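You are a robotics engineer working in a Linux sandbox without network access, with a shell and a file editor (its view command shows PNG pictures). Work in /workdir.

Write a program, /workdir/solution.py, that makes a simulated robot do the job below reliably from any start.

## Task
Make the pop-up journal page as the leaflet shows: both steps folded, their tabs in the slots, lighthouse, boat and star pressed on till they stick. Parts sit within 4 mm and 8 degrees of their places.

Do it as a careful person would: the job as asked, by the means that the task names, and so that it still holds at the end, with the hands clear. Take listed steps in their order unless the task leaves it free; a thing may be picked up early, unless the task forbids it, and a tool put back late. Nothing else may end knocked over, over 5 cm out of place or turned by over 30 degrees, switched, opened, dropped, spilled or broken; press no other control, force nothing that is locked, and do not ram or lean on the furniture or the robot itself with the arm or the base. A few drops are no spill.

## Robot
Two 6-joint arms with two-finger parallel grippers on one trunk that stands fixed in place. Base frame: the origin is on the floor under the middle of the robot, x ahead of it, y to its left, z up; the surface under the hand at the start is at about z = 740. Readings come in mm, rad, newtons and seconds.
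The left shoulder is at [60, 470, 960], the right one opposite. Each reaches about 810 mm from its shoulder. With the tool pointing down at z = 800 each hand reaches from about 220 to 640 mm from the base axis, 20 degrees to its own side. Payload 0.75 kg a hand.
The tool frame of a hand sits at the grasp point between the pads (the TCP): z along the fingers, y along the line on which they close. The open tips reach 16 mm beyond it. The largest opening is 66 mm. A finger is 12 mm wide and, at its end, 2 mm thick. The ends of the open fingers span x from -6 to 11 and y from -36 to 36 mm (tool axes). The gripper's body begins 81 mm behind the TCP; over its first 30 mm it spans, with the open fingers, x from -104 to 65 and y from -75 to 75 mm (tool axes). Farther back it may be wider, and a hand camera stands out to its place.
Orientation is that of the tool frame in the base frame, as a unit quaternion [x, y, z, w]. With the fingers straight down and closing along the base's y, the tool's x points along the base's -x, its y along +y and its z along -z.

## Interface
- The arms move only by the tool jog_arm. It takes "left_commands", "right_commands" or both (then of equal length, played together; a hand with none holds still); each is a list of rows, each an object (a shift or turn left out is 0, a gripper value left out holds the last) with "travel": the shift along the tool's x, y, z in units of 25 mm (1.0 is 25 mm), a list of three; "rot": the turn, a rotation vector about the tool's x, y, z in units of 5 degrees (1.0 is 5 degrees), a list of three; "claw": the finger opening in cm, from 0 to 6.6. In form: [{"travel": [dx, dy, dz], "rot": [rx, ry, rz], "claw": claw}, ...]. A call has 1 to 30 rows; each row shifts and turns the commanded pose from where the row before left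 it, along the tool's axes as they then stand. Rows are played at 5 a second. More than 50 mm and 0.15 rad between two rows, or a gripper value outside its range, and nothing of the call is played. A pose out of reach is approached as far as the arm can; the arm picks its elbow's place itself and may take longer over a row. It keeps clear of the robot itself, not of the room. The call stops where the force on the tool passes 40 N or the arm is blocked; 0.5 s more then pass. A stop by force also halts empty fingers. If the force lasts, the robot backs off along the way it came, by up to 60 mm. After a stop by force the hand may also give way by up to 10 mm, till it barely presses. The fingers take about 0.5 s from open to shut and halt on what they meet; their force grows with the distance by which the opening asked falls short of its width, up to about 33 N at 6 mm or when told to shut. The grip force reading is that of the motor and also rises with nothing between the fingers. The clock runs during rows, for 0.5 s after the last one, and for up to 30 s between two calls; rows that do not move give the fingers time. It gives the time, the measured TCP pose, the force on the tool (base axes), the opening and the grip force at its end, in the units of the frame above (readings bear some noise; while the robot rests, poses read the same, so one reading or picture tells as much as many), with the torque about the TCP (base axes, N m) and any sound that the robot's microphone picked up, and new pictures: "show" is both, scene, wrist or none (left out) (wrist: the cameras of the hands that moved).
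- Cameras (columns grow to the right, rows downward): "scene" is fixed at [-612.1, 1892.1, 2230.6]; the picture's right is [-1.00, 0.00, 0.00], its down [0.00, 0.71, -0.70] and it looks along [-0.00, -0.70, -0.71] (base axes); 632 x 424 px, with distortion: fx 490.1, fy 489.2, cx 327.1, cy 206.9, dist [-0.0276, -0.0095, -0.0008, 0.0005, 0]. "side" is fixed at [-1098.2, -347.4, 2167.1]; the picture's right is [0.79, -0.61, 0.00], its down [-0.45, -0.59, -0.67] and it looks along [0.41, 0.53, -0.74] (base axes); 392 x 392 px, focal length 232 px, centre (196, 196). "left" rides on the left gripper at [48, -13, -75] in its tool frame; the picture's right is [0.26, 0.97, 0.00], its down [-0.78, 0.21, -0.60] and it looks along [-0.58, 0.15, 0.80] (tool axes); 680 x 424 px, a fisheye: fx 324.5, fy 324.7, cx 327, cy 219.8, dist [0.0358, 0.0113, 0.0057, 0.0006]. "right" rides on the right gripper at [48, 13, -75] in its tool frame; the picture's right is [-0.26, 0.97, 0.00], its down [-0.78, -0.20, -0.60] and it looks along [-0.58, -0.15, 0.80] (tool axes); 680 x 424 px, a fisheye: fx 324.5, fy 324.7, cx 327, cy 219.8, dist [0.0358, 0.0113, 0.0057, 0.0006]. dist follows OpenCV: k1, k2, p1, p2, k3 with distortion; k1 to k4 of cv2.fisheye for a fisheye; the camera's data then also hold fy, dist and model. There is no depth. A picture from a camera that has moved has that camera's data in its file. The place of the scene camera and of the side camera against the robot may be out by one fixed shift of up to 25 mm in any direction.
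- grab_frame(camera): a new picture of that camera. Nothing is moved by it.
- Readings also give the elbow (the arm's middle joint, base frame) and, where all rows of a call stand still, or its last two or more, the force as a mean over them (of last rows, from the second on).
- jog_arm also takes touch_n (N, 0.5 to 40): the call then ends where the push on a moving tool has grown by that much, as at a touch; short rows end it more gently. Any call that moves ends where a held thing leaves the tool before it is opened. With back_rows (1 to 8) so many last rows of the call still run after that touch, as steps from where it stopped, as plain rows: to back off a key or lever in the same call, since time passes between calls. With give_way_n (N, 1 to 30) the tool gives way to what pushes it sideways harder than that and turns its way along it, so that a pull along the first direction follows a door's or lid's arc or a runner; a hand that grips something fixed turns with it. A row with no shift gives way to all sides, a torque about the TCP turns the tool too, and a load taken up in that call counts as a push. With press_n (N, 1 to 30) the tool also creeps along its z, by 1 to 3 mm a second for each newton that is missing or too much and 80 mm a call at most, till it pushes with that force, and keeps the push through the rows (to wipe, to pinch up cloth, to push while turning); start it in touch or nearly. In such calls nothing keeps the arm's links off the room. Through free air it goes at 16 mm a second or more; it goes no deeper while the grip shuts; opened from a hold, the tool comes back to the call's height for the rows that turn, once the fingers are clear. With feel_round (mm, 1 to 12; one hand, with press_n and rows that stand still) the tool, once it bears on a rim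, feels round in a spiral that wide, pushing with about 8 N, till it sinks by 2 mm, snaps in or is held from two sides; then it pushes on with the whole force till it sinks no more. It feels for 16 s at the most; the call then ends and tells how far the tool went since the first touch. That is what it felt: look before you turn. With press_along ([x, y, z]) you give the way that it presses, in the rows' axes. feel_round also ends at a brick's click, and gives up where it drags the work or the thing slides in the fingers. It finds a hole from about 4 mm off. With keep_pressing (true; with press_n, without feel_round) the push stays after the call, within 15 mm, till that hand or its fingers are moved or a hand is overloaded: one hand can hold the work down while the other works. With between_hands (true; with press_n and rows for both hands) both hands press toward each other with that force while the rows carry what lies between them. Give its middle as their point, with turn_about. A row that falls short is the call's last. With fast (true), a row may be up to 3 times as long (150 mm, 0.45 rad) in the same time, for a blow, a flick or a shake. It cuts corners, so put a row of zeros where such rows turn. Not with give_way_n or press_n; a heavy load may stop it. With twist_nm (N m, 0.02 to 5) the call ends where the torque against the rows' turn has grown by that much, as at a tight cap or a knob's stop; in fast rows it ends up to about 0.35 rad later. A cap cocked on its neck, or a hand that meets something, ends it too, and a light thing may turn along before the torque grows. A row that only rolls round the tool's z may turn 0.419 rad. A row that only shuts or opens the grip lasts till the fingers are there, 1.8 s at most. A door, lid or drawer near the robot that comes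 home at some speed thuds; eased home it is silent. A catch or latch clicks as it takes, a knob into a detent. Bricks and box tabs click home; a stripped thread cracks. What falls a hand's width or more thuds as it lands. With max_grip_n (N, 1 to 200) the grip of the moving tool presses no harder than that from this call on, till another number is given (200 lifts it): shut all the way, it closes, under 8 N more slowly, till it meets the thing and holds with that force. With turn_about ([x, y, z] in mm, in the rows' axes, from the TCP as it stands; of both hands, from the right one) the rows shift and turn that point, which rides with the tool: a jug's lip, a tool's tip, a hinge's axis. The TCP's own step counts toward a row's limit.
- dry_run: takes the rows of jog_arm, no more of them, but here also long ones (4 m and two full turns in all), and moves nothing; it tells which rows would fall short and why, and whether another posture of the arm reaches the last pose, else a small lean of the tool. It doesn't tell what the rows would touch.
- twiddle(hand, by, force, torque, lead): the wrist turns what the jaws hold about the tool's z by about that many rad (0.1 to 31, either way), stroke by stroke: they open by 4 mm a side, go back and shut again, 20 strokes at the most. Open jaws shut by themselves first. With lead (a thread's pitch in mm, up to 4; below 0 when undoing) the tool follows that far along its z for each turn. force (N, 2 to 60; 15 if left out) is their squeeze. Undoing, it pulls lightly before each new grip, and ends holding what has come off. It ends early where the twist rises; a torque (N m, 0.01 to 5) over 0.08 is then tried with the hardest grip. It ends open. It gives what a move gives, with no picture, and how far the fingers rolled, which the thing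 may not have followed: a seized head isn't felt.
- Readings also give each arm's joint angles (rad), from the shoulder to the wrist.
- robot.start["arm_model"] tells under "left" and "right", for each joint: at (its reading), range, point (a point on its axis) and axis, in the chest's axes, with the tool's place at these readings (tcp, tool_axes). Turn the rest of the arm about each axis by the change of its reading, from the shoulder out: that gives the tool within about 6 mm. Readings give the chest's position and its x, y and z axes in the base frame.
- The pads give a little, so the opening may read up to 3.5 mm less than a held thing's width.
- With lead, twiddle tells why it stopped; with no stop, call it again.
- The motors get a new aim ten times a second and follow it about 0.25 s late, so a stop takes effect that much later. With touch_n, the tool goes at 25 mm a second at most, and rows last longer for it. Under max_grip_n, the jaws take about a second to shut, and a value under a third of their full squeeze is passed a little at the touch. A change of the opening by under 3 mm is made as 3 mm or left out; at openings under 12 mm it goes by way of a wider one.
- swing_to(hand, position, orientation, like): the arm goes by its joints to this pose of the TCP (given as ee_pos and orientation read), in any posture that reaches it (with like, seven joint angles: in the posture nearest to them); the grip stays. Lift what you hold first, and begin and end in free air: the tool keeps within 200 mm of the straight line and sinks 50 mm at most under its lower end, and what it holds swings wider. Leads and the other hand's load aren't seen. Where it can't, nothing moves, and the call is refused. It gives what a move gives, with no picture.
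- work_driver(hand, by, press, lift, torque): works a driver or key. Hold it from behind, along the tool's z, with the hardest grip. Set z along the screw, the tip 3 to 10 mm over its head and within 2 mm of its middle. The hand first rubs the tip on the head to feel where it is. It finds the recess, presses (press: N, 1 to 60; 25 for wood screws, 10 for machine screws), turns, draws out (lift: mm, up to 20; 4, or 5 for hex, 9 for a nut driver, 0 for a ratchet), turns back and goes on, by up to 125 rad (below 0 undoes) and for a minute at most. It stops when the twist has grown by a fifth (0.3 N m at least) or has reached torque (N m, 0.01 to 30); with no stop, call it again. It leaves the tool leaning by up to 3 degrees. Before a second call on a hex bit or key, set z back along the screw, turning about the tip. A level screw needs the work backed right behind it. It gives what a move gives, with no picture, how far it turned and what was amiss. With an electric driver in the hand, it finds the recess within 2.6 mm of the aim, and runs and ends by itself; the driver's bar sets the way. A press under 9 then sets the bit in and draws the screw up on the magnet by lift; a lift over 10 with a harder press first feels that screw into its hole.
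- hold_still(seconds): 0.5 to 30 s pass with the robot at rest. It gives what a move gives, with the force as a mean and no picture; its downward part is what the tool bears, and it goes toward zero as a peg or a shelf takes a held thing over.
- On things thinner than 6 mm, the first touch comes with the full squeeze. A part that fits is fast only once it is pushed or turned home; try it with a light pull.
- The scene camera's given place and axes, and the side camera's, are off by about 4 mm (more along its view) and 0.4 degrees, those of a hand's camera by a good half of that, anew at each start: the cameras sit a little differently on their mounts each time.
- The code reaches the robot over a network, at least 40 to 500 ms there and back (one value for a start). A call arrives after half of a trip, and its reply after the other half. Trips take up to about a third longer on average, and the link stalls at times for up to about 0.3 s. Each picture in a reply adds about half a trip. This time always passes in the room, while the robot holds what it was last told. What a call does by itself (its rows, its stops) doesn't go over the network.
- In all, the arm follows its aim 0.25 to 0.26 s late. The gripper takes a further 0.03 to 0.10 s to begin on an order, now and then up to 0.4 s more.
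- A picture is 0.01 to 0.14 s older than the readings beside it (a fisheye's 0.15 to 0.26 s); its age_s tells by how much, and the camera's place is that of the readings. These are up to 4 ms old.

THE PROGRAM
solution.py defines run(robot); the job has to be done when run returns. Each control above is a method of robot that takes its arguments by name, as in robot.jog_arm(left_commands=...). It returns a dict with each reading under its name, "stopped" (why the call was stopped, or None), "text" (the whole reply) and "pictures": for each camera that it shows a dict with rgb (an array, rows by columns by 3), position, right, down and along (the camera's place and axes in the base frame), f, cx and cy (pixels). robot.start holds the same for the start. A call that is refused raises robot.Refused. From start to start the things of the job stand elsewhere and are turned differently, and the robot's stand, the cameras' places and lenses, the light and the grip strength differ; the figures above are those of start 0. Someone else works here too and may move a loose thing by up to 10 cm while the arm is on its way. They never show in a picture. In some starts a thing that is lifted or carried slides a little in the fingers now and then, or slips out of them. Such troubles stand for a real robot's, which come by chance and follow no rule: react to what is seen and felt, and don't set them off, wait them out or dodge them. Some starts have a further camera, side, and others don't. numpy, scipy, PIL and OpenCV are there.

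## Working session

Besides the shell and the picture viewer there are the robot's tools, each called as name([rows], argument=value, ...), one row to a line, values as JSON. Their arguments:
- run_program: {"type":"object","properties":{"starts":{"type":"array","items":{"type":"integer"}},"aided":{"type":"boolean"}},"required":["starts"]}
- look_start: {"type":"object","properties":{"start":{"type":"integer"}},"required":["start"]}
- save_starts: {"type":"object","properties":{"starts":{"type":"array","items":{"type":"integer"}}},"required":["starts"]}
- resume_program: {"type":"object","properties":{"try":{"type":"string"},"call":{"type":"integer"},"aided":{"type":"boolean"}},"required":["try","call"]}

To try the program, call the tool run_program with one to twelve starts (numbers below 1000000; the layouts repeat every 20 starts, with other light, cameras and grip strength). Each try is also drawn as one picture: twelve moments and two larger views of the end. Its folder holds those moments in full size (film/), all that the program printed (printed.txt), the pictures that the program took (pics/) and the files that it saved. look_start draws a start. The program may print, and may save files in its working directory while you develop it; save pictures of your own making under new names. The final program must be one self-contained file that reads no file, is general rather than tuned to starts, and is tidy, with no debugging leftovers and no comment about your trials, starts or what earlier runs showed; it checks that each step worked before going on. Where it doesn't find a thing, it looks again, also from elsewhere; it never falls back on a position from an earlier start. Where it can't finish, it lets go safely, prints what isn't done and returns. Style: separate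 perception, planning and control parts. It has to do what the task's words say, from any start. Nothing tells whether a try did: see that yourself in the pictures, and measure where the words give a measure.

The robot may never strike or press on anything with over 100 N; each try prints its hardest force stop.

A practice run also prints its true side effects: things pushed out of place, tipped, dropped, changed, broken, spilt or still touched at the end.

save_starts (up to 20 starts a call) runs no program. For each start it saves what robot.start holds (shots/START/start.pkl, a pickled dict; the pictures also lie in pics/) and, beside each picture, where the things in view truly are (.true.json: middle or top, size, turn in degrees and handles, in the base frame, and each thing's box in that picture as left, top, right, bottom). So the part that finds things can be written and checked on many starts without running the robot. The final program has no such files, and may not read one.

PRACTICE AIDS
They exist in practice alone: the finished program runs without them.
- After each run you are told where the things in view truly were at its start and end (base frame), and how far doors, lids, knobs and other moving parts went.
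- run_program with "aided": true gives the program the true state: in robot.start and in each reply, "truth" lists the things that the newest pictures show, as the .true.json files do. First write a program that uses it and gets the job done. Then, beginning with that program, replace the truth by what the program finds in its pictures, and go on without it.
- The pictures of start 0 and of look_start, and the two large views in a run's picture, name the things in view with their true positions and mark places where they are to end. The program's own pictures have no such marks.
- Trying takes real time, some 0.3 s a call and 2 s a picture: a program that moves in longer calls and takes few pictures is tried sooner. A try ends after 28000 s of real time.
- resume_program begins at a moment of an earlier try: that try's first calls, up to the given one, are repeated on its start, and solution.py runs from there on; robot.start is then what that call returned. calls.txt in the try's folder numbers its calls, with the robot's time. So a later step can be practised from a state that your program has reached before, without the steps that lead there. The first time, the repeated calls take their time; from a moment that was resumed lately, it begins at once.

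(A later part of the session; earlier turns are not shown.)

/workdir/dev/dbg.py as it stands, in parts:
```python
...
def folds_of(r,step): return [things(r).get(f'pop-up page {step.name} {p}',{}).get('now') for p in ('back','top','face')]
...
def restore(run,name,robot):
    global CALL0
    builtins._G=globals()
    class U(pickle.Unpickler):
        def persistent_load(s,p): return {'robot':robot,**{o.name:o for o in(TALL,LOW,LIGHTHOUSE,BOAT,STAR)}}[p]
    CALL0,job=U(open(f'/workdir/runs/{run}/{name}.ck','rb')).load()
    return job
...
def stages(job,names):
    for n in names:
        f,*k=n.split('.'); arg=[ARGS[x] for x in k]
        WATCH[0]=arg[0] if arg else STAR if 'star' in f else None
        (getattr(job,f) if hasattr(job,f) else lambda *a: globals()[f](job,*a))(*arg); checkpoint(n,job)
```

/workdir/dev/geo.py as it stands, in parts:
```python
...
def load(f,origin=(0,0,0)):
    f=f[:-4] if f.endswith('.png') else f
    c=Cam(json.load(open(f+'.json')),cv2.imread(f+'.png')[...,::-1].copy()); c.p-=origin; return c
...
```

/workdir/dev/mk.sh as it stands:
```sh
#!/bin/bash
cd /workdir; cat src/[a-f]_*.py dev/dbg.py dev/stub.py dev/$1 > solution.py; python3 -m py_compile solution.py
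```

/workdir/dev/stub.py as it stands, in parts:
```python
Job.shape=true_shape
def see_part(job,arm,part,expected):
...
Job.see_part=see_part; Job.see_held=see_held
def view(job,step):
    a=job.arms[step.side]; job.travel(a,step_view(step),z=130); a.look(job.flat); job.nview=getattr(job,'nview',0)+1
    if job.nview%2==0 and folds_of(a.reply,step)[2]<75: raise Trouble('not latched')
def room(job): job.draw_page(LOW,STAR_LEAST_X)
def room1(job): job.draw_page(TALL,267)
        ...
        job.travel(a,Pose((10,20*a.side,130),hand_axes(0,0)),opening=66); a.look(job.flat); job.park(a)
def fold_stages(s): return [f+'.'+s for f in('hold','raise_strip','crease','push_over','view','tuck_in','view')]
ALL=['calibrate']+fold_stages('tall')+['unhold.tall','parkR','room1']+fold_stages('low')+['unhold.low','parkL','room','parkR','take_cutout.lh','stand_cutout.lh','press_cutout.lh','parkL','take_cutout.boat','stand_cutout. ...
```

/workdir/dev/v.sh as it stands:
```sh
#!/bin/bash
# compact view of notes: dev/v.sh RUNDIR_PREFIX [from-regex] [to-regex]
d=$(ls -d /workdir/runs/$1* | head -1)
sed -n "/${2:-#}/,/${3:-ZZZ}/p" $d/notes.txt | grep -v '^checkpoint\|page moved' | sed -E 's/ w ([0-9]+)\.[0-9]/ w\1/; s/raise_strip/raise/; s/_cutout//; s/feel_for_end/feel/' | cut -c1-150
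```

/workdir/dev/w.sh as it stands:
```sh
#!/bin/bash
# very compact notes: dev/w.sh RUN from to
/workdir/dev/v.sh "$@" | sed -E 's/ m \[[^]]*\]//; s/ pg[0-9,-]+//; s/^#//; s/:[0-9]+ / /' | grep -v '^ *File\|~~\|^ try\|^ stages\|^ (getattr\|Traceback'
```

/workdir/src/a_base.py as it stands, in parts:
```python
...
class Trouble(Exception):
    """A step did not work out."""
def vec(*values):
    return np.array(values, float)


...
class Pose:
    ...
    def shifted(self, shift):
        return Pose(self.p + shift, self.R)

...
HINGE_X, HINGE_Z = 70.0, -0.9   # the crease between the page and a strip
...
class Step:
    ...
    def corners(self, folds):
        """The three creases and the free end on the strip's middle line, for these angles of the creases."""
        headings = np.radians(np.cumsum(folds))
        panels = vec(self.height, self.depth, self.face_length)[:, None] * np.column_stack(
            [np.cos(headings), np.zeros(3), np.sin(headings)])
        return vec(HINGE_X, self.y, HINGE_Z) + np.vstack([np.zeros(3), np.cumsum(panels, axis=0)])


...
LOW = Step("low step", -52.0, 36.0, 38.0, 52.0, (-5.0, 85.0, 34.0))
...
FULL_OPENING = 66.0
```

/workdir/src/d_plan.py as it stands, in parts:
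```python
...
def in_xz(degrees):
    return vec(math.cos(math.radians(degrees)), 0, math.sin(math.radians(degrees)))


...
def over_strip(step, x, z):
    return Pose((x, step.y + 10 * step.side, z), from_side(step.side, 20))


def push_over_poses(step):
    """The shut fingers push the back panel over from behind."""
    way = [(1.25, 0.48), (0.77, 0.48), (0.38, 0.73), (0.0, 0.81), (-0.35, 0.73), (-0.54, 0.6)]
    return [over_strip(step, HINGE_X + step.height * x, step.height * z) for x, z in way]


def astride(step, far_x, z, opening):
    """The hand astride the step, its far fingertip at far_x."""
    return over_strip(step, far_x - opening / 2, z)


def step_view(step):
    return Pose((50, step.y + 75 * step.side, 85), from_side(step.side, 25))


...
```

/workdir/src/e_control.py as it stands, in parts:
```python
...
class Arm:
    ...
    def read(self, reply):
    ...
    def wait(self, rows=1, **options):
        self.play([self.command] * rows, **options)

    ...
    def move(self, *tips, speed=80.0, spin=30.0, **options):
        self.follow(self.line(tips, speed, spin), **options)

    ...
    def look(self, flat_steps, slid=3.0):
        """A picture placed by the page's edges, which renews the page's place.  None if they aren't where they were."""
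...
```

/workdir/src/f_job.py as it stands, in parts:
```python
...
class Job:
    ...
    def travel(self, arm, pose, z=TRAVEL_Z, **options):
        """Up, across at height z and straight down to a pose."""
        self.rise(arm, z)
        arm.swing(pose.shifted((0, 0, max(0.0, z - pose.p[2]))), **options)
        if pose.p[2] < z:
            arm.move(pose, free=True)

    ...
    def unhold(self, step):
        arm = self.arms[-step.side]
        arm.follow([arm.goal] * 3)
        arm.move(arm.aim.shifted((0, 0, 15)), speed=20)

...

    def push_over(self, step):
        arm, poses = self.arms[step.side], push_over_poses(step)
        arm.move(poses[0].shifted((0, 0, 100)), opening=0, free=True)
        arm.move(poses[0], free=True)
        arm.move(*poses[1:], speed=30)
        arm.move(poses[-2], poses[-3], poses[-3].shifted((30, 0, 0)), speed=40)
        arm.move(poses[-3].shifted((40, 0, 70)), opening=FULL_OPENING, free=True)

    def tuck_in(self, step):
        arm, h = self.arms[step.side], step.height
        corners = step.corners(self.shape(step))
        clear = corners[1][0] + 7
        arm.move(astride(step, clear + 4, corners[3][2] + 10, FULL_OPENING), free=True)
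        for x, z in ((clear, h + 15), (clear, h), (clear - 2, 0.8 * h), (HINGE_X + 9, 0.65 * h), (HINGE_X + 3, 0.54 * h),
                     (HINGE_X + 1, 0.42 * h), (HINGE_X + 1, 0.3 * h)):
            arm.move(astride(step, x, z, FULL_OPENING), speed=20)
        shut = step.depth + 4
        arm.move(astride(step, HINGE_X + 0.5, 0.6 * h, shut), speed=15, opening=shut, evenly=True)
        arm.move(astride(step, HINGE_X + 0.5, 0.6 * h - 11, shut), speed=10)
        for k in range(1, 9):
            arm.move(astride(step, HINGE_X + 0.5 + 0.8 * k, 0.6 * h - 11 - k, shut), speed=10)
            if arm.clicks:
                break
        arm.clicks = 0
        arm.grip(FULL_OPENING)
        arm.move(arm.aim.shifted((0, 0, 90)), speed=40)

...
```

```bash
cd /workdir && ls runs/039_start0/ runs/039_start0/film && cat dev/mont.py && python3 dev/mont.py runs/039_start0/p156.png runs/039_start0/p157.png runs/039_start0/p182.png -c 2 -s 1
```

```text
runs/039_start0/:
calls.txt
crease.low.ck
film
film.png
notes.txt
p119.png
p156.png
p158.png
p182.png
pics
pics.pkl
printed.txt
push_over.low.ck
raise_strip.low.ck
solution.py
tuck_in.low.ck
view.low.ck

runs/039_start0/film:
00_0s.png
01_21s.png
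02_52s.png
03_71s.png
04_88s.png
05_113s.png
06_136s.png
07_171s.png
08_205s.png
09_241s.png
10_301s.png
11_351s.png
import sys
from PIL import Image, ImageDraw
def mont(files,out,cols=2,scale=1.0,rot=False,crop=None):
    ims=[Image.open(f).convert('RGB') for f in files]
    if crop: ims=[i.crop(crop) for i in ims]
    if rot: ims=[i.rotate(180) for i in ims]
    ims=[i.resize((int(i.width*scale),int(i.height*scale)),Image.LANCZOS) for i in ims]
    w=max(i.width for i in ims);h=max(i.height for i in ims)
    W=Image.new('RGB',(w*cols,h*((len(ims)+cols-1)//cols)))
    for k,(im,f) in enumerate(zip(ims,files)):
        ImageDraw.Draw(im).text((3,3),f.split('/')[-1],fill=(255,0,0)); W.paste(im,((k%cols)*w,(k//cols)*h))
    W.save(out)
if __name__=='__main__':
    import argparse
    a=argparse.ArgumentParser(); a.add_argument('files',nargs='+'); a.add_argument('-o',default='/workdir/pics/a.png'); a.add_argument('-c',type=int,default=2); a.add_argument('-s',type=float,default=1); a.add_argument('-r',action='store_true'); a.add_argument('--crop',type=int,nargs=4)
    a=a.parse_args(); mont(a.files,a.o,a.c,a.s,a.r,a.crop)Traceback (most recent call last):
  File "/workdir/dev/mont.py", line 16, in <module>
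    a=a.parse_args(); mont(a.files,a.o,a.c,a.s,a.r,a.crop)
                      ~~~~^^^^^^^^^^^^^^^^^^^^^^^^^^^^^^^^
  File "/workdir/dev/mont.py", line 4, in mont
    ims=[Image.open(f).convert('RGB') for f in files]
         ~~~~~~~~~~^^^
    fp = builtins.open(filename, "rb")
FileNotFoundError: [Errno 2] No such file or directory: 'runs/039_start0/p157.png'
```

View /workdir/pics/a.png

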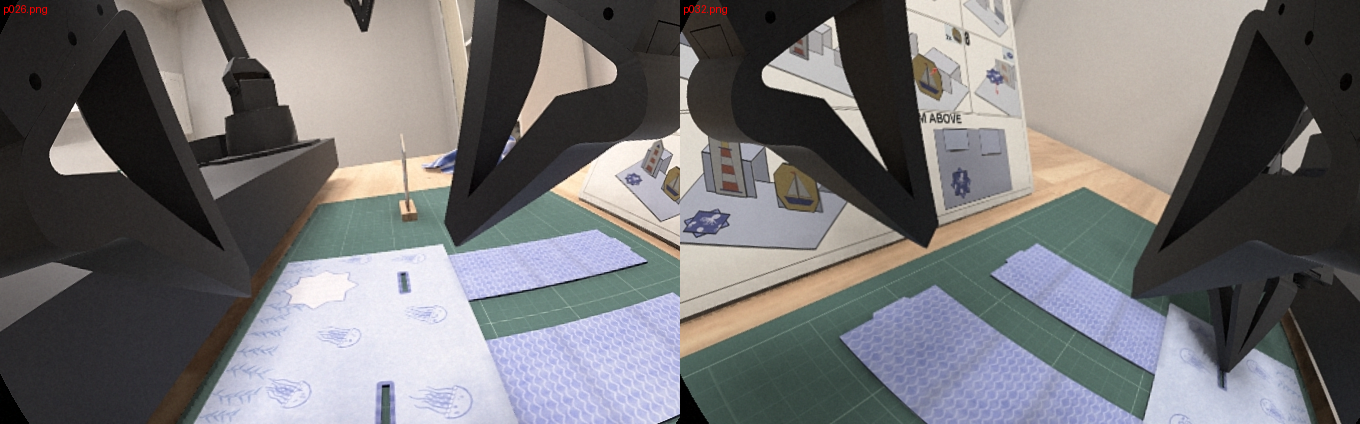

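```bash
cd /workdir && python3 dev/mont.py runs/039_start0/p156.png runs/039_start0/p158.png -c 2 -s 1
```

```text
(no output)
```

View /workdir/pics/a.png

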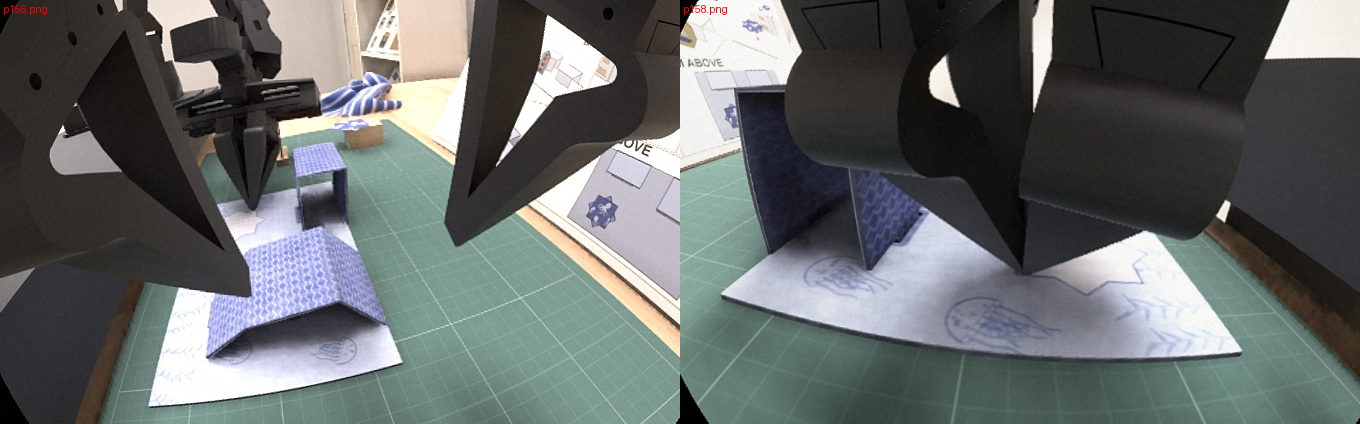

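```bash
cd /workdir && python3 dev/mont.py runs/039_start0/p156.png runs/039_start0/p182.png -c 2 -s 2.2 --crop 130 130 430 420; python3 - <<'E'
import pickle
P=pickle.load(open('/workdir/runs/039_start0/pics.pkl','rb'))
for t in P[-1]['truth']:
    if 'low' in t['name'] or t['name']=='pop-up page': print({k:v for k,v in t.items() if k not in('box',)})
E
```

```text
{'name': 'pop-up page', 'centre': [279.0, 32.0, 750.0], 'size': [230.0, 140.0, 2.0], 'yaw': -91.0, 'tilt': 0, 'foot_top_z': [749.0, 751.0]}
{'name': 'pop-up page low step top', 'centre': [298.0, -21.0, 776.0], 'moves': 'turns', 'axis': [-0.02, -1.0, 0.0], 'pivot': [324.0, -21.0, 780.0], 'now': 60.4, 'shut_open': [90.0, 0.0]}
{'name': 'pop-up page low step back', 'centre': [336.0, -21.0, 765.0], 'moves': 'turns', 'axis': [-0.02, -1.0, 0.0], 'pivot': [348.0, -21.0, 750.0], 'now': 128.4, 'shut_open': [90.0, 0.0]}
{'name': 'pop-up page low step face', 'centre': [254.0, -20.0, 771.0], 'handles': [[244.0, -20.0, 770.0]], 'moves': 'turns', 'axis': [-0.02, -1.0, 0.0], 'pivot': [273.0, -20.0, 772.0], 'now': -6.1, 'shut_open': [90.0, 0.0]}
```

View /workdir/pics/a.png

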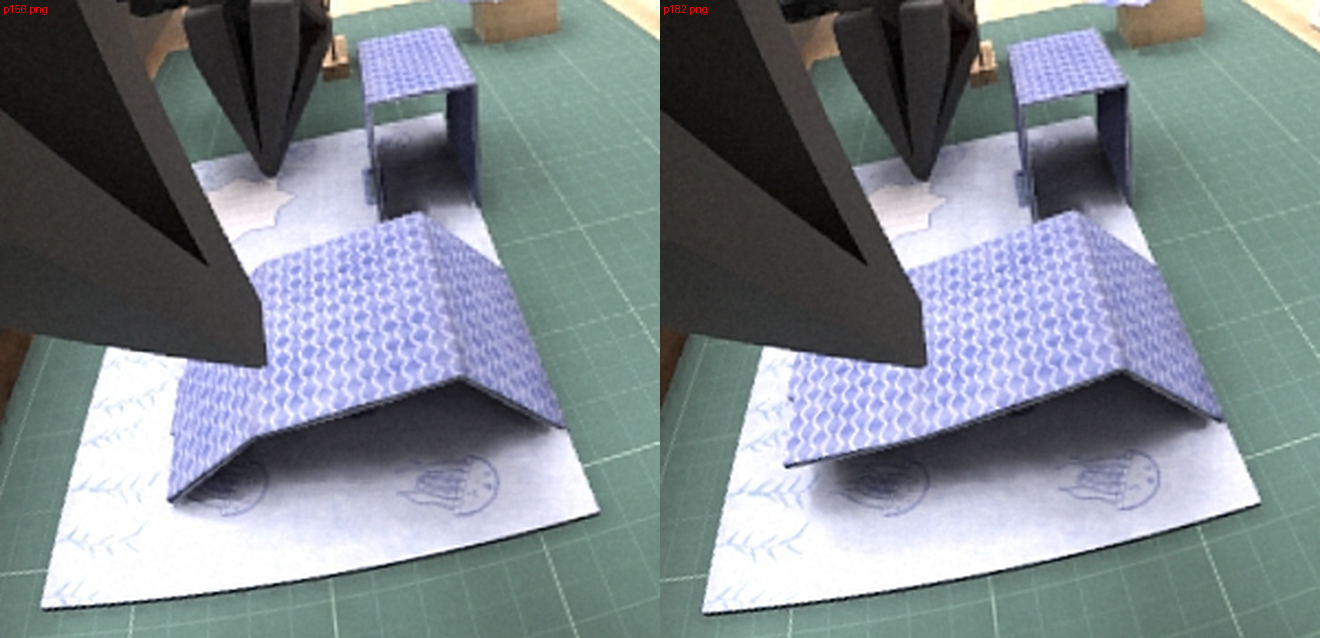

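```bash
cd /workdir && grep checkpoint runs/039_start0/notes.txt | head -4| tr '\n' ';' ; cat > dev/g4.py <<'E'
def body(robot):
    job=restore('039_start0','push_over.low',robot)
    WATCH[0]=LOW
    a=job.arms[-1]
    a.wait(20)
    job.unhold(LOW)
    a.wait(5)
    a.wait(20)
E
dev/mk.sh g4.py
```

```text
checkpoint raise_strip.low 140;checkpoint crease.low 147;checkpoint push_over.low 152;checkpoint view.low 156;
```

resume_program(try="039_start0", call=152, aided=true)

```text
start 0: the program ran to its end; ended at 320 s after 5 calls; force stops 0; side effects: none; picture: runs/040_start0/film.png
truly, at the start (base frame, mm): gummed lighthouse cutout middle [302.0, 250.0, 796.0], turned -90.0 degrees; gummed boat cutout middle [300.0, -190.0, 783.0], turned -90.0 degrees; gummed paper star middle [400.0, 250.0, 779.0], turned -90.0 degrees; pop-up page low step back middle [341.0, -22.0, 750.0], turned to 0.1 degrees (shut 90.0, open 0.0); pop-up page middle [252.0, 30.0, 750.0], turned -90.0 degrees; pop-up page low step top middle [386.0, -22.0, 750.0], turned to 0.0 degrees (shut 90.0, open 0.0); pop-up project board middle [330.0, 30.0, 759.0], turned -90.0 degrees; pop-up page tall step back middle [348.0, 88.0, 750.0], turned to 0.1 degrees (shut 90.0, open 0.0); pop-up page low step face middle [431.0, -22.0, 750.0], turned to 0.0 degrees (shut 90.0, open 0.0); pop-up page tall step top middle [393.0, 88.0, 750.0], turned to 0.0 degrees (shut 90.0, open 0.0); pop-up page tall step face middle [438.0, 88.0, 750.0], turned to 0.0 degrees (shut 90.0, open 0.0); cotton cloth middle [498.0, 569.0, 759.0], its own corners [[570.0, 681.0, 755.0], [473.0, 645.0, 741.0], [364.0, 637.0, 741.0], [544.0, 463.0, 741.0]], 31% lying open; pop-up leaflet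 middle [613.0, 28.0, 873.0], turned -90.0 degrees
truly, at the end (base frame, mm): gummed lighthouse cutout middle [304.0, 251.0, 796.0], turned -90.0 degrees; gummed boat cutout middle [301.0, -189.0, 783.0], turned -90.0 degrees; gummed paper star middle [401.0, 251.0, 779.0], turned -90.0 degrees; pop-up page tall step face middle [313.0, 89.0, 776.0], turned to 85.3 degrees (shut 90.0, open 0.0); pop-up page tall step top middle [334.0, 89.0, 802.0], turned to 95.5 degrees (shut 90.0, open 0.0); pop-up page tall step back middle [351.0, 88.0, 776.0], turned to 84.4 degrees (shut 90.0, open 0.0); pop-up page middle [277.0, 32.0, 750.0], turned -91.0 degrees; pop-up project board middle [331.0, 31.0, 759.0], turned -90.0 degrees; pop-up page low step back middle [334.0, -21.0, 765.0], turned to 129.0 degrees (shut 90.0, open 0.0); pop-up page low step top middle [297.0, -21.0, 776.0], turned to 58.4 degrees (shut 90.0, open 0.0); pop-up page low step face middle [255.0, -20.0, 763.0], turned to 25.4 degrees (shut 90.0, open 0.0); pop-up leaflet middle [613.0, 28.0, 873.0], turned -90.0 degrees
truly, parts that move: pop-up page low step back turns from 90 (shut) to 0 (open) degrees: 0.1 at the start, 0.1 to 129 on the way, 129 at the end; pop-up page low step top turns from 90 (shut) to 0 (open) degrees: 0 at the start, 0 to 114.7 on the way, 58.4 at the end; pop-up page tall step back turns from 90 (shut) to 0 (open) degrees: 0.1 at the start, 0.1 to 84.5 on the way, 84.4 at the end; pop-up page low step face turns from 90 (shut) to 0 (open) degrees: 0 at the start, -6.8 to 109.5 on the way, 25.4 at the end; pop-up page tall step top turns from 90 (shut) to 0 (open) degrees: 0 at the start, 0 to 95.6 on the way, 95.5 at the end; pop-up page tall step face turns from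 90 (shut) to 0 (open) degrees: 0 at the start, 0 to 85.4 on the way, 85.3 at the end
```

```bash
cd /workdir && dev/w.sh 040
```

```text
153 r [109 -58 102] w66 [129 58 25] tab [-38.3 0.8]
154 unhold l [-3 76 4] w0 [129 58 25] tab [-38.3 0.8]
155 unhold l [-9 81 17] w0 [129 58 25] tab [-38.3 0.8]
156 r [110 -57 106] w66 [129 58 25] tab [-38.3 0.8]
157 r [110 -57 107] w66 [129 58 25] tab [-38.3 0.8]
```

```bash
cd /workdir && for d in runs/0*/; do f=$d/printed.txt; g=$d/notes.txt; [ -f $g ] && grep -E '\[ ?1[0-9][0-9](\.[0-9])? +-?[0-9.]+ +-?[0-9.]+\] tab' -A2 $g | sed -E 's/.*\] w [0-9.]+//; s/ pg[0-9,-]+//' | tr '\n' '|' | cut -c1-330 | sed "s#^#$d #" && echo; done 2>/dev/null | grep -v '^$' | head -30
```

```text
runs/033_start0/  [126 56 38] tab [-34.1 3.6]| [65 56 38] tab [23.8 92.8]| [65 55 38] tab [24.3 93.2]|
runs/038_start0/  [135 55 24] tab [-48.3 0.8]| [69 53 24] tab [23.4 108.8]| [69 53 24] tab [23.5 108.9]|
runs/039_start0/  [128 60 25] tab [-37.6 1.3]| [129 58 25] tab [-38.3 0.8]| [129 58 25] tab [-38.3 0.8]|checkpoint push_over.low 152| [129 58 25] tab [-38.3 0.8]| [129 58 25] tab [-38.3 0.8]| [129 58 25] tab [-38.3 0.8]| [129 58 25] tab [-38.3 0.8]| look 124 page moved [2.6 -1.8 -0.4] [-1.1] fit off [-0.3 -0 -0.1] [0 -0.1 -0 ]|checkpoint view.lo
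runs/040_start0/  [129 58 25] tab [-38.3 0.8]| [129 58 25] tab [-38.3 0.8]| [129 58 25] tab [-38.3 0.8]| [129 58 25] tab [-38.3 0.8]| [129 58 25] tab [-38.3 0.8]|
```

```bash
cd /workdir && for d in runs/0*/; do f=$d/printed.txt; grep -h "step back turns" $d/*.txt 2>/dev/null | head -1 | cut -c1-100; done | head -5; for r in 018 019 020 021 022; do echo == $r; ls runs/${r}_start0 | tr '\n' ' '; echo; grep -hE '\[ ?1[0-9][0-9](\.[0-9]*)? +-?[0-9.]+ +-?[0-9.]+ ?\]' runs/${r}_start0/*.txt | grep -v 'calls' | grep -iE 'push|over|fold' | head -6 | cut -c1-200; done
```

```text
== 018
calls.txt done.ck film film.png log.pkl notes.txt p01.png p02.png p03.png p04.png p05.png p06.png p07.png p08.png p09.png p10.png p11.png p12.png p13.png p14.png p15.png p16.png p17.png pics printed.txt solution.py 
== 019
calls.txt closed.ck done.ck film film.png log.pkl notes.txt p01.png p02.png p03.png p04.png p05.png p06.png p07.png p08.png p09.png p10.png p11.png p12.png p13.png p14.png pics printed.txt solution.py 
== 020
calls.txt closed.ck done.ck film film.png log.pkl notes.txt p01.png p02.png p03.png p04.png p05.png p06.png p07.png p08.png p09.png p10.png p11.png p12.png p13.png p14.png p15.png p16.png pics printed.txt solution.py 
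== 021
before.ck calls.txt film film.png log.pkl notes.txt p01.png p02.png p03.png p04.png p05.png p06.png p07.png p08.png p09.png p10.png p11.png p12.png p13.png p14.png p15.png p16.png p17.png p18.png pics placed.ck printed.txt solution.py 
== 022
calls.txt film film.png log.pkl notes.txt open.ck p01.png p02.png p03.png p04.png p05.png p06.png p07.png p08.png p09.png p10.png p11.png p12.png p13.png p14.png p15.png pics placed.ck printed.txt solution.py 
```

```bash
cd /workdir && cat > dev/g4.py <<'E'
def body(robot):
    job=restore('039_start0','crease.low',robot)
    WATCH[0]=step=LOW
    arm, poses = job.arms[-1], push_over_poses(step)
    arm.move(poses[0].shifted((0, 0, 100)), opening=0, free=True)
    arm.move(poses[0], free=True)
    arm.move(*poses[1:3], speed=30)
    def at(a): p=0.8*step.height*in_xz(a); return over_strip(step,HINGE_X+p[0],p[2])
    for a in (100,110,118,124,130,136):
        arm.move(*[at(b) for b in np.linspace(60,a,5)],speed=30)
        arm.move(*[at(b) for b in np.linspace(a,45,5)],speed=30)
E
dev/mk.sh g4.py
```

```text
(no output)
```

resume_program(try="039_start0", call=147, aided=true)

```text
start 0: the program ran to its end; ended at 332 s after 15 calls; force stops 0; side effects: popup page is still touched; picture: runs/041_start0/film.png
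truly, at the start (base frame, mm): gummed lighthouse cutout middle [302.0, 250.0, 796.0], turned -90.0 degrees; gummed boat cutout middle [300.0, -190.0, 783.0], turned -90.0 degrees; gummed paper star middle [400.0, 250.0, 779.0], turned -90.0 degrees; pop-up page low step back middle [341.0, -22.0, 750.0], turned to 0.1 degrees (shut 90.0, open 0.0); pop-up page middle [252.0, 30.0, 750.0], turned -90.0 degrees; pop-up page low step top middle [386.0, -22.0, 750.0], turned to 0.0 degrees (shut 90.0, open 0.0); pop-up project board middle [330.0, 30.0, 759.0], turned -90.0 degrees; pop-up page tall step back middle [348.0, 88.0, 750.0], turned to 0.1 degrees (shut 90.0, open 0.0); pop-up page low step face middle [431.0, -22.0, 750.0], turned to 0.0 degrees (shut 90.0, open 0.0); pop-up page tall step top middle [393.0, 88.0, 750.0], turned to 0.0 degrees (shut 90.0, open 0.0); pop-up page tall step face middle [438.0, 88.0, 750.0], turned to 0.0 degrees (shut 90.0, open 0.0); cotton cloth middle [498.0, 569.0, 759.0], its own corners [[570.0, 681.0, 755.0], [473.0, 645.0, 741.0], [364.0, 637.0, 741.0], [544.0, 463.0, 741.0]], 31% lying open; pop-up leaflet middle [613.0, 28.0, 873.0], turned -90.0 degrees
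truly, at the end (base frame, mm): gummed lighthouse cutout middle [304.0, 251.0, 796.0], turned -90.0 degrees; gummed boat cutout middle [301.0, -189.0, 783.0], turned -90.0 degrees; gummed paper star middle [401.0, 251.0, 779.0], turned -90.0 degrees; pop-up page low step back middle [333.0, -22.0, 764.0], turned to 134.7 degrees (shut 90.0, open 0.0); pop-up page tall step face middle [314.0, 89.0, 776.0], turned to 85.2 degrees (shut 90.0, open 0.0); pop-up page low step top middle [293.0, -21.0, 774.0], turned to 51.0 degrees (shut 90.0, open 0.0); pop-up page tall step top middle [335.0, 88.0, 802.0], turned to 95.5 degrees (shut 90.0, open 0.0); pop-up project board middle [331.0, 31.0, 759.0], turned -90.0 degrees; pop-up page middle [277.0, 32.0, 750.0], turned -91.0 degrees; pop-up page tall step back middle [351.0, 88.0, 776.0], turned to 84.4 degrees (shut 90.0, open 0.0); pop-up page low step face middle [252.0, -20.0, 762.0], turned to 25.4 degrees (shut 90.0, open 0.0); pop-up leaflet middle [613.0, 28.0, 873.0], turned -90.0 degrees
truly, parts that move: pop-up page low step back turns from 90 (shut) to 0 (open) degrees: 0.1 at the start, 0.1 to 134.7 on the way, 134.7 at the end; pop-up page low step top turns from 90 (shut) to 0 (open) degrees: 0 at the start, 0 to 114.7 on the way, 51 at the end; pop-up page tall step back turns from 90 (shut) to 0 (open) degrees: 0.1 at the start, 0.1 to 84.5 on the way, 84.4 at the end; pop-up page low step face turns from 90 (shut) to 0 (open) degrees: 0 at the start, -6.8 to 109.5 on the way, 25.4 at the end; pop-up page tall step top turns from 90 (shut) to 0 (open) degrees: 0 at the start, 0 to 95.6 on the way, 95.5 at the end; pop-up page tall step face turns from 90 (shut) to 0 (open) degrees: 0 at the start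, 0 to 85.4 on the way, 85.2 at the end
```

```bash
cd /workdir && dev/w.sh 041
```

```text
148 r [118 -64 117] w0 [32 59 25] tab [83.9 106.6]
149 r [120 -62 18] w0 [32 66 25] tab [72.9 103.4]
150 r [92 -60 31] w0 [60 67 25] tab [23.9 92.2]
151 r [73 -60 36] w0 [90 60 25] tab [-14 66.1]
152 r [90 -59 22] w0 [91 60 25] tab [-15.4 64.3]
153 r [63 -60 30] w0 [109 60 25] tab [-31 36.2]
154 r [90 -58 21] w0 [109 60 25] tab [-31 36.2]
155 r [60 -61 29] w0 [113 60 25] tab [-33.6 28.5]
156 r [89 -59 22] w0 [113 60 25] tab [-33.7 28 ]
157 r [58 -60 27] w0 [118 60 25] tab [-35.6 20.1]
158 r [89 -60 20] w0 [118 60 25] tab [-35.7 19.8]
159 r [55 -61 25] w0 [126 60 25] tab [-37.5 5.4]
160 r [89 -61 21] w0 [126 60 25] tab [-37.5 5.2]
161 r [53 -60 22] w0 [133 54 25] tab [-40.6 0.9]
162 r [90 -60 22] w0 [135 51 25] tab [-41.9 0.8]
```

```bash
cd /workdir && dev/w.sh 033 'raise.* r ' crease | awk '{print $1,$2,$(NF-5),$(NF-4),$(NF-3)}' | tr '\n' ';' | cut -c1-1500; cat > dev/g4.py <<'E'
def body(robot):
    job=restore('039_start0','crease.low',robot)
    WATCH[0]=step=LOW
    arm, poses = job.arms[-1], push_over_poses(step)
    job.unhold(LOW)
    arm.move(poses[0].shifted((0, 0, 100)), opening=0, free=True)
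    arm.move(poses[0], free=True)
    arm.move(*poses[1:3], speed=30)
    def at(a): p=0.8*step.height*in_xz(a); return over_strip(step,HINGE_X+p[0],p[2])
    for a in (100,118):
        arm.move(*[at(b) for b in np.linspace(60,a,5)],speed=30)
        arm.move(*[at(b) for b in np.linspace(a,45,5)],speed=30)
E
dev/mk.sh g4.py
```

```text
104 raise [0 0 0];105 raise [0 0 0];106 raise [0 0 0];107 raise [0 0 0];108 raise [0 0 0];109 raise [0 0 0];110 raise [0 0 0];111 raise [1 1 0];112 raise [0 1 0];113 raise [0 1 0];114 raise [0 1 0];115 raise [0 1 0];116 raise [0 1 0];117 raise [0 1 0];118 raise [0 1 0];119 raise [0 1 0];120 raise [4 4 0];121 raise [12 10 3];122 raise 14 6] tab;123 raise [58 11 5];124 raise [76 9 4];125 raise [74 10 20];126 raise [74 10 20];127 crease [18 3 121];
```

resume_program(try="039_start0", call=147, aided=true)

```text
start 0: the program ran to its end; ended at 313 s after 9 calls; force stops 0; side effects: none; picture: runs/042_start0/film.png
truly, at the start (base frame, mm): gummed lighthouse cutout middle [302.0, 250.0, 796.0], turned -90.0 degrees; gummed boat cutout middle [300.0, -190.0, 783.0], turned -90.0 degrees; gummed paper star middle [400.0, 250.0, 779.0], turned -90.0 degrees; pop-up page low step back middle [341.0, -22.0, 750.0], turned to 0.1 degrees (shut 90.0, open 0.0); pop-up page middle [252.0, 30.0, 750.0], turned -90.0 degrees; pop-up page low step top middle [386.0, -22.0, 750.0], turned to 0.0 degrees (shut 90.0, open 0.0); pop-up project board middle [330.0, 30.0, 759.0], turned -90.0 degrees; pop-up page tall step back middle [348.0, 88.0, 750.0], turned to 0.1 degrees (shut 90.0, open 0.0); pop-up page low step face middle [431.0, -22.0, 750.0], turned to 0.0 degrees (shut 90.0, open 0.0); pop-up page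 tall step top middle [393.0, 88.0, 750.0], turned to 0.0 degrees (shut 90.0, open 0.0); pop-up page tall step face middle [438.0, 88.0, 750.0], turned to 0.0 degrees (shut 90.0, open 0.0); cotton cloth middle [498.0, 569.0, 759.0], its own corners [[570.0, 681.0, 755.0], [473.0, 645.0, 741.0], [364.0, 637.0, 741.0], [544.0, 463.0, 741.0]], 31% lying open; pop-up leaflet middle [613.0, 28.0, 873.0], turned -90.0 degrees
truly, at the end (base frame, mm): gummed lighthouse cutout middle [304.0, 251.0, 796.0], turned -90.0 degrees; gummed boat cutout middle [301.0, -189.0, 783.0], turned -90.0 degrees; gummed paper star middle [401.0, 251.0, 779.0], turned -90.0 degrees; pop-up page tall step face middle [292.0, 94.0, 776.0], turned to 85.3 degrees (shut 90.0, open 0.0); pop-up page low step top middle [320.0, -31.0, 797.0], turned to 58.7 degrees (shut 90.0, open 0.0); pop-up page tall step top middle [312.0, 87.0, 802.0], turned to 95.5 degrees (shut 90.0, open 0.0); pop-up page low step back middle [305.0, -26.0, 760.0], turned to 32.5 degrees (shut 90.0, open 0.0); pop-up page low step face middle [312.0, -28.0, 839.0], turned to 25.6 degrees (shut 90.0, open 0.0); pop-up page tall step back middle [328.0, 82.0, 776.0], turned to 84.4 degrees (shut 90.0, open 0.0); pop-up page middle [241.0, 51.0, 750.0], turned -109.0 degrees; pop-up project board middle [331.0, 31.0, 759.0], turned -90.0 degrees; pop-up leaflet middle [613.0, 28.0, 873.0], turned -90.0 degrees
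truly, parts that move: pop-up page low step back turns from 90 (shut) to 0 (open) degrees: 0.1 at the start, 0.1 to 32.5 on the way, 32.5 at the end; pop-up page low step top turns from 90 (shut) to 0 (open) degrees: 0 at the start, 0 to 70.2 on the way, 58.7 at the end; pop-up page tall step back turns from 90 (shut) to 0 (open) degrees: 0.1 at the start, 0.1 to 84.4 on the way, 84.4 at the end; pop-up page low step face turns from 90 (shut) to 0 (open) degrees: 0 at the start, 0 to 25.6 on the way, 25.6 at the end; pop-up page tall step top turns from 90 (shut) to 0 (open) degrees: 0 at the start, 0 to 95.5 on the way, 95.5 at the end; pop-up page tall step face turns from 90 (shut) to 0 (open) degrees: 0 at the start, 0 to 85.3 on the way, 85.3 at the end
```

```bash
cd /workdir && dev/v.sh 042
```

```text
#148 unhold:103 l [-4 77 3] m [2.4 -4.1 0.5] w0 pg277,32,-1 [32 59 25] tab [83.9 106.6]
#149 unhold:104 l [-7 81 16] m [-1.2 -0.3 -2 ] w0 pg277,32,-1 [32 59 25] tab [84 106.6]
#150 r [118 -60 117] m [0.6 1.5 -1.4] w0 pg277,32,-1 [32 59 25] tab [84 106.6]
#151 r [118 -62 17] m [0.1 0.5 -1.5] w0 pg275,34,-1 [32 64 26] tab [75.6 104.3]
#152 r [84 -60 29] m [-0.6 2.2 1.1] w0 pg255,42,-11 [32 63 26] tab [77.5 104.8]
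#153 r [64 -61 31] m [-1.1 1.5 0.6] w0 pg244,50,-18 [32 63 26] tab [76.8 104.6]
#154 r [91 -60 22] m [-0.6 2.1 0.1] w0 pg244,50,-18 [32 59 26] tab [83.4 106.3]
#155 r [54 -61 28] m [-1.3 1 0.8] w0 pg241,50,-19 [32 70 26] tab [66.4 100.9]
#156 r [90 -62 22] m [-1.5 -0 0.9] w0 pg241,51,-19 [32 59 26] tab [83.4 106.3]
```

```bash
cd /workdir && cat > dev/g4.py <<'E'
def body(robot):
    job=restore('038_start0','parkR',robot)
    stages(job,['hold.low','raise_strip.low','crease.low','push_over.low'])
E
dev/mk.sh g4.py
```

```text
(no output)
```

resume_program(try="038_start0", call=95, aided=true)

```text
start 0: the program ran to its end; ended at 283 s after 44 calls; force stops 0; side effects: popup page is still touched; picture: runs/043_start0/film.png
truly, at the start (base frame, mm): gummed lighthouse cutout middle [302.0, 250.0, 796.0], turned -90.0 degrees; gummed boat cutout middle [300.0, -190.0, 783.0], turned -90.0 degrees; gummed paper star middle [400.0, 250.0, 779.0], turned -90.0 degrees; pop-up page low step back middle [341.0, -22.0, 750.0], turned to 0.1 degrees (shut 90.0, open 0.0); pop-up page middle [252.0, 30.0, 750.0], turned -90.0 degrees; pop-up page low step top middle [386.0, -22.0, 750.0], turned to 0.0 degrees (shut 90.0, open 0.0); pop-up project board middle [330.0, 30.0, 759.0], turned -90.0 degrees; pop-up page tall step back middle [348.0, 88.0, 750.0], turned to 0.1 degrees (shut 90.0, open 0.0); pop-up page low step face middle [431.0, -22.0, 750.0], turned to 0.0 degrees (shut 90.0, open 0.0); pop-up page tall step top middle [393.0, 88.0, 750.0], turned to 0.0 degrees (shut 90.0, open 0.0); pop-up page tall step face middle [438.0, 88.0, 750.0], turned to 0.0 degrees (shut 90.0, open 0.0); cotton cloth middle [498.0, 569.0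, 759.0], its own corners [[570.0, 681.0, 755.0], [473.0, 645.0, 741.0], [364.0, 637.0, 741.0], [544.0, 463.0, 741.0]], 31% lying open; pop-up leaflet middle [613.0, 28.0, 873.0], turned -90.0 degrees
truly, at the end (base frame, mm): gummed lighthouse cutout middle [305.0, 250.0, 796.0], turned -90.0 degrees; gummed boat cutout middle [301.0, -190.0, 783.0], turned -90.0 degrees; gummed paper star middle [401.0, 250.0, 779.0], turned -90.0 degrees; pop-up page tall step face middle [287.0, 89.0, 778.0], turned to 89.1 degrees (shut 90.0, open 0.0); pop-up page tall step top middle [307.0, 89.0, 803.0], turned to 90.0 degrees (shut 90.0, open 0.0); pop-up page tall step back middle [326.0, 89.0, 776.0], turned to 88.0 degrees (shut 90.0, open 0.0); pop-up page middle [255.0, 31.0, 750.0], turned -90.0 degrees; pop-up page low step back middle [313.0, -21.0, 765.0], turned to 126.8 degrees (shut 90.0, open 0.0); pop-up project board middle [331.0, 30.0, 759.0], turned -90.0 degrees; pop-up page low step top middle [276.0, -21.0, 777.0], turned to 60.1 degrees (shut 90.0, open 0.0); pop-up page low step face middle [235.0, -21.0, 764.0], turned to 26.1 degrees (shut 90.0, open 0.0); pop-up leaflet middle [613.0, 28.0, 873.0], turned -90.0 degrees
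truly, parts that move: pop-up page low step back turns from 90 (shut) to 0 (open) degrees: 0.1 at the start, 0 to 126.8 on the way, 126.8 at the end; pop-up page low step top turns from 90 (shut) to 0 (open) degrees: 0 at the start, 0 to 115.2 on the way, 60.1 at the end; pop-up page tall step back turns from 90 (shut) to 0 (open) degrees: 0.1 at the start, 0 to 134.6 on the way, 88 at the end; pop-up page low step face turns from 90 (shut) to 0 (open) degrees: 0 at the start, -6.7 to 110.3 on the way, 26.1 at the end; pop-up page tall step top turns from 90 (shut) to 0 (open) degrees: 0 at the start, 0 to 113.5 on the way, 90 at the end; pop-up page tall step face turns from 90 (shut) to 0 (open) degrees: 0 at the start, 0 to 102.6 on the way, 89.1 at the end
```

```bash
cd /workdir && dev/w.sh 043 | sed -E 's/ tab.*//' | tr '\n' ';'
```

```text
96 hold l [50 133 164] w65 [0 0 0];97 hold l [-9 80 164] w65 [0 0 0];98 hold l [-8 82 72] w65 [0 0 0];99 hold l [-8 82 71] w65 [0 0 0];100 hold l [-2 83 11] w0 [0 0 0];101 hold l [-8 81 10] w0 [0 0 0];102 hold l [-8 80 3] w0 [0 0 0];103 hold l [-7 79 3] w0 [0 0 0];104 raise r [135 -64 163] w66 [0 0 0];105 raise r [138 -65 78] w66 [0 0 0];106 raise r [138 -65 77] w66 [0 0 0];107 bend_up r [175 -71 11] w66 [0 0 0];108 feel r [172 -71 4] w66 [0 0 0];109 feel r [164 -71 3] w66 [0 0 0];110 bend_up r [164 -71 4] w66 [0 0 0];111 bend_up r [163 -71 10] w66 [0 3 0];112 bend_up r [169 -69 6] w66 [0 1 0];113 feel r [170 -68 4] w65 [0 1 0];114 feel r [164 -70 4] w66 [0 1 0];115 bend_up r [164 -70 4] w66 [0 1 0];116 bend_up r [160 -71 27] w66 [0 14 6];117 bend_up r [130 -66 74] w66 [1 49 7];118 bend_up r [169 -70 58] w66 [1 21 1];119 raise r [172 -64 8] w66 [1 18 1];120 raise r [159 -66 10] w66 [1 18 1];121 raise r [148 -66 34] w66 [1 31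 1];122 raise r [136 -66 53] w66 [2 44 3];123 raise r [118 -66 68] w66 [4 56 4];124 raise r [96 -65 75] w66 [4 72 5];125 raise r [101 -69 70] w16 [4 86 4];126 raise r [101 -69 70] w0 [4 90 6];127 raise r [102 -69 70] w0 [4 89 8];128 crease r [50 -69 98] w0 [77 39 -7];129 crease r [139 -69 41] w0 [6 26 110];130 crease r [104 -69 69] w0 [11 70 57];131 crease r [63 -69 61] w0 [14 115 5];132 crease r [81 -69 83] w0 [31 72 21];133 crease r [82 -67 87] w49 [32 59 25];134 crease r [57 -69 117] w49 [32 59 25];135 push_over r [116 -62 117] w0 [32 59 25];136 push_over r [117 -64 17] w0 [32 70 26];137 push_over r [56 -62 25] w0 [125 60 26];138 push_over r [102 -60 32] w0 [127 60 26];139 push_over r [111 -61 100] w66 [127 60 26];
```

```bash
cd /workdir && python3 - <<'E'
p='src/d_plan.py'; s=open(p).read()
a=s.index("def push_over_poses"); b=s.index("def astride")
s=s[:a]+'''def push_over_poses(step, angle):
    """The shut fingers push the back panel over from behind, up to this angle."""
    way = [vec(1.25, 0, 0.48), vec(0.77, 0, 0.48)] + [0.81 * in_xz(a) for a in np.linspace(62, angle, 4)]
    return [over_strip(step, HINGE_X + step.height * x, step.height * z) for x, _, z in way]


'''+s[b:]
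open(p,'w').write(s)
p='src/f_job.py'; s=open(p).read()
a=s.index("    def push_over"); b=s.index("    def tuck_in")
s=s[:a]+'''    def push_over(self, step):
        """Pushes the back panel upright, and on beyond that if it springs back."""
        arm = self.arms[step.side]
        for angle in (88, 132):
            poses = push_over_poses(step, angle)
            clear = poses[2].shifted((30, 0, 0))
            arm.move(poses[0].shifted((0, 0, 110)), opening=0, free=True)
            arm.move(poses[0], free=True)
            arm.move(*poses[1:], speed=30)
            arm.move(*poses[-2:1:-1], clear, speed=40)
            arm.move(clear.shifted((10, 0, 100)), opening=FULL_OPENING, free=True)
            self.folds = self.shape(step)
            if self.folds[0] > 58:
                return

'''+s[b:]
s=s.replace("corners = step.corners(self.shape(step))","corners = step.corners(self.folds)")
s=s.replace("        arm.move(astride(step, clear + 4, corners[3][2] + 10, FULL_OPENING), free=True)","        self.travel(arm, astride(step, clear + 4, corners[:, 2].max() + 10, FULL_OPENING), z=130)")
open(p,'w').write(s)
p='dev/stub.py'; s=open(p).read()
s=s.replace("Job.shape=true_shape","""def shape(job,step):
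    a=job.arms[step.side]; job.travel(a,step_view(step),z=130); a.look(job.flat); return folds_of(a.reply,step)
Job.shape=shape""")
a=s.index("def view("); b=s.index("def room(")
s=s[:a]+"""def view(job,step):
    if job.shape(step)[2]<75: raise Trouble('not latched')
"""+s[b:]
s=s.replace("'push_over','view','tuck_in'","'push_over','tuck_in'")
open(p,'w').write(s)
E
cat > dev/g4.py <<'E'
def body(robot):
    job=restore('039_start0','crease.low',robot)
    stages(job,ALL[ALL.index('crease.low')+1:])
E
dev/mk.sh g4.py
```

```text
(no output)
```

resume_program(try="039_start0", call=147, aided=true)

```text
start 0: the program ran to its end; ended at 671 s after 205 calls; force stops 0; side effects: none; picture: runs/044_start0/film.png
truly, at the start (base frame, mm): gummed lighthouse cutout middle [302.0, 250.0, 796.0], turned -90.0 degrees; gummed boat cutout middle [300.0, -190.0, 783.0], turned -90.0 degrees; gummed paper star middle [400.0, 250.0, 779.0], turned -90.0 degrees; pop-up page low step back middle [341.0, -22.0, 750.0], turned to 0.1 degrees (shut 90.0, open 0.0); pop-up page middle [252.0, 30.0, 750.0], turned -90.0 degrees; pop-up page low step top middle [386.0, -22.0, 750.0], turned to 0.0 degrees (shut 90.0, open 0.0); pop-up project board middle [330.0, 30.0, 759.0], turned -90.0 degrees; pop-up page tall step back middle [348.0, 88.0, 750.0], turned to 0.1 degrees (shut 90.0, open 0.0); pop-up page low step face middle [431.0, -22.0, 750.0], turned to 0.0 degrees (shut 90.0, open 0.0); pop-up page tall step top middle [393.0, 88.0, 750.0], turned to 0.0 degrees (shut 90.0, open 0.0); pop-up page tall step face middle [438.0, 88.0, 750.0], turned to 0.0 degrees (shut 90.0, open 0.0); cotton cloth middle [498.0, 569.0, 759.0], its own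 corners [[570.0, 681.0, 755.0], [473.0, 645.0, 741.0], [364.0, 637.0, 741.0], [544.0, 463.0, 741.0]], 31% lying open; pop-up leaflet middle [613.0, 28.0, 873.0], turned -90.0 degrees
truly, at the end (base frame, mm): gummed lighthouse cutout middle [329.0, 84.0, 798.0], turned -96.0 degrees; gummed boat cutout middle [302.0, -24.0, 785.0], turned -96.0 degrees; gummed paper star middle [261.0, 99.0, 752.0], turned -112.0 degrees; pop-up page tall step top middle [350.0, 82.0, 802.0], turned to 95.2 degrees (shut 90.0, open 0.0); pop-up page low step top middle [330.0, -27.0, 788.0], turned to 93.2 degrees (shut 90.0, open 0.0); cotton cloth middle [498.0, 569.0, 759.0], its own corners [[570.0, 681.0, 755.0], [473.0, 645.0, 741.0], [364.0, 637.0, 741.0], [544.0, 463.0, 741.0]], 31% lying open; pop-up page tall step face middle [329.0, 84.0, 776.0], turned to 85.7 degrees (shut 90.0, open 0.0); pop-up page tall step back middle [367.0, 80.0, 776.0], turned to 84.5 degrees (shut 90.0, open 0.0); pop-up page low step face middle [304.0, -24.0, 770.0], turned to 88.2 degrees (shut 90.0, open 0.0); pop-up page low step back middle [355.0, -29.0, 769.0], turned to 85.9 degrees (shut 90.0, open 0.0); pop-up project board middle [332.0, 30.0, 759.0], turned -90.0 degrees; pop-up page middle [289.0, 30.0, 750.0], turned -96.0 degrees
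truly, parts that move: pop-up page low step back turns from 90 (shut) to 0 (open) degrees: 0.1 at the start, 0.1 to 87.6 on the way, 85.9 at the end; pop-up page low step top turns from 90 (shut) to 0 (open) degrees: 0 at the start, 0 to 103.8 on the way, 93.2 at the end; pop-up page tall step back turns from 90 (shut) to 0 (open) degrees: 0.1 at the start, 0.1 to 84.5 on the way, 84.5 at the end; pop-up page low step face turns from 90 (shut) to 0 (open) degrees: 0 at the start, 0 to 91.8 on the way, 88.2 at the end; pop-up page tall step top turns from 90 (shut) to 0 (open) degrees: 0 at the start, 0 to 95.5 on the way, 95.2 at the end; pop-up page tall step face turns from 90 (shut) to 0 (open) degrees: 0 at the start, 0 to 85.9 on the way, 85.7 at the end
```

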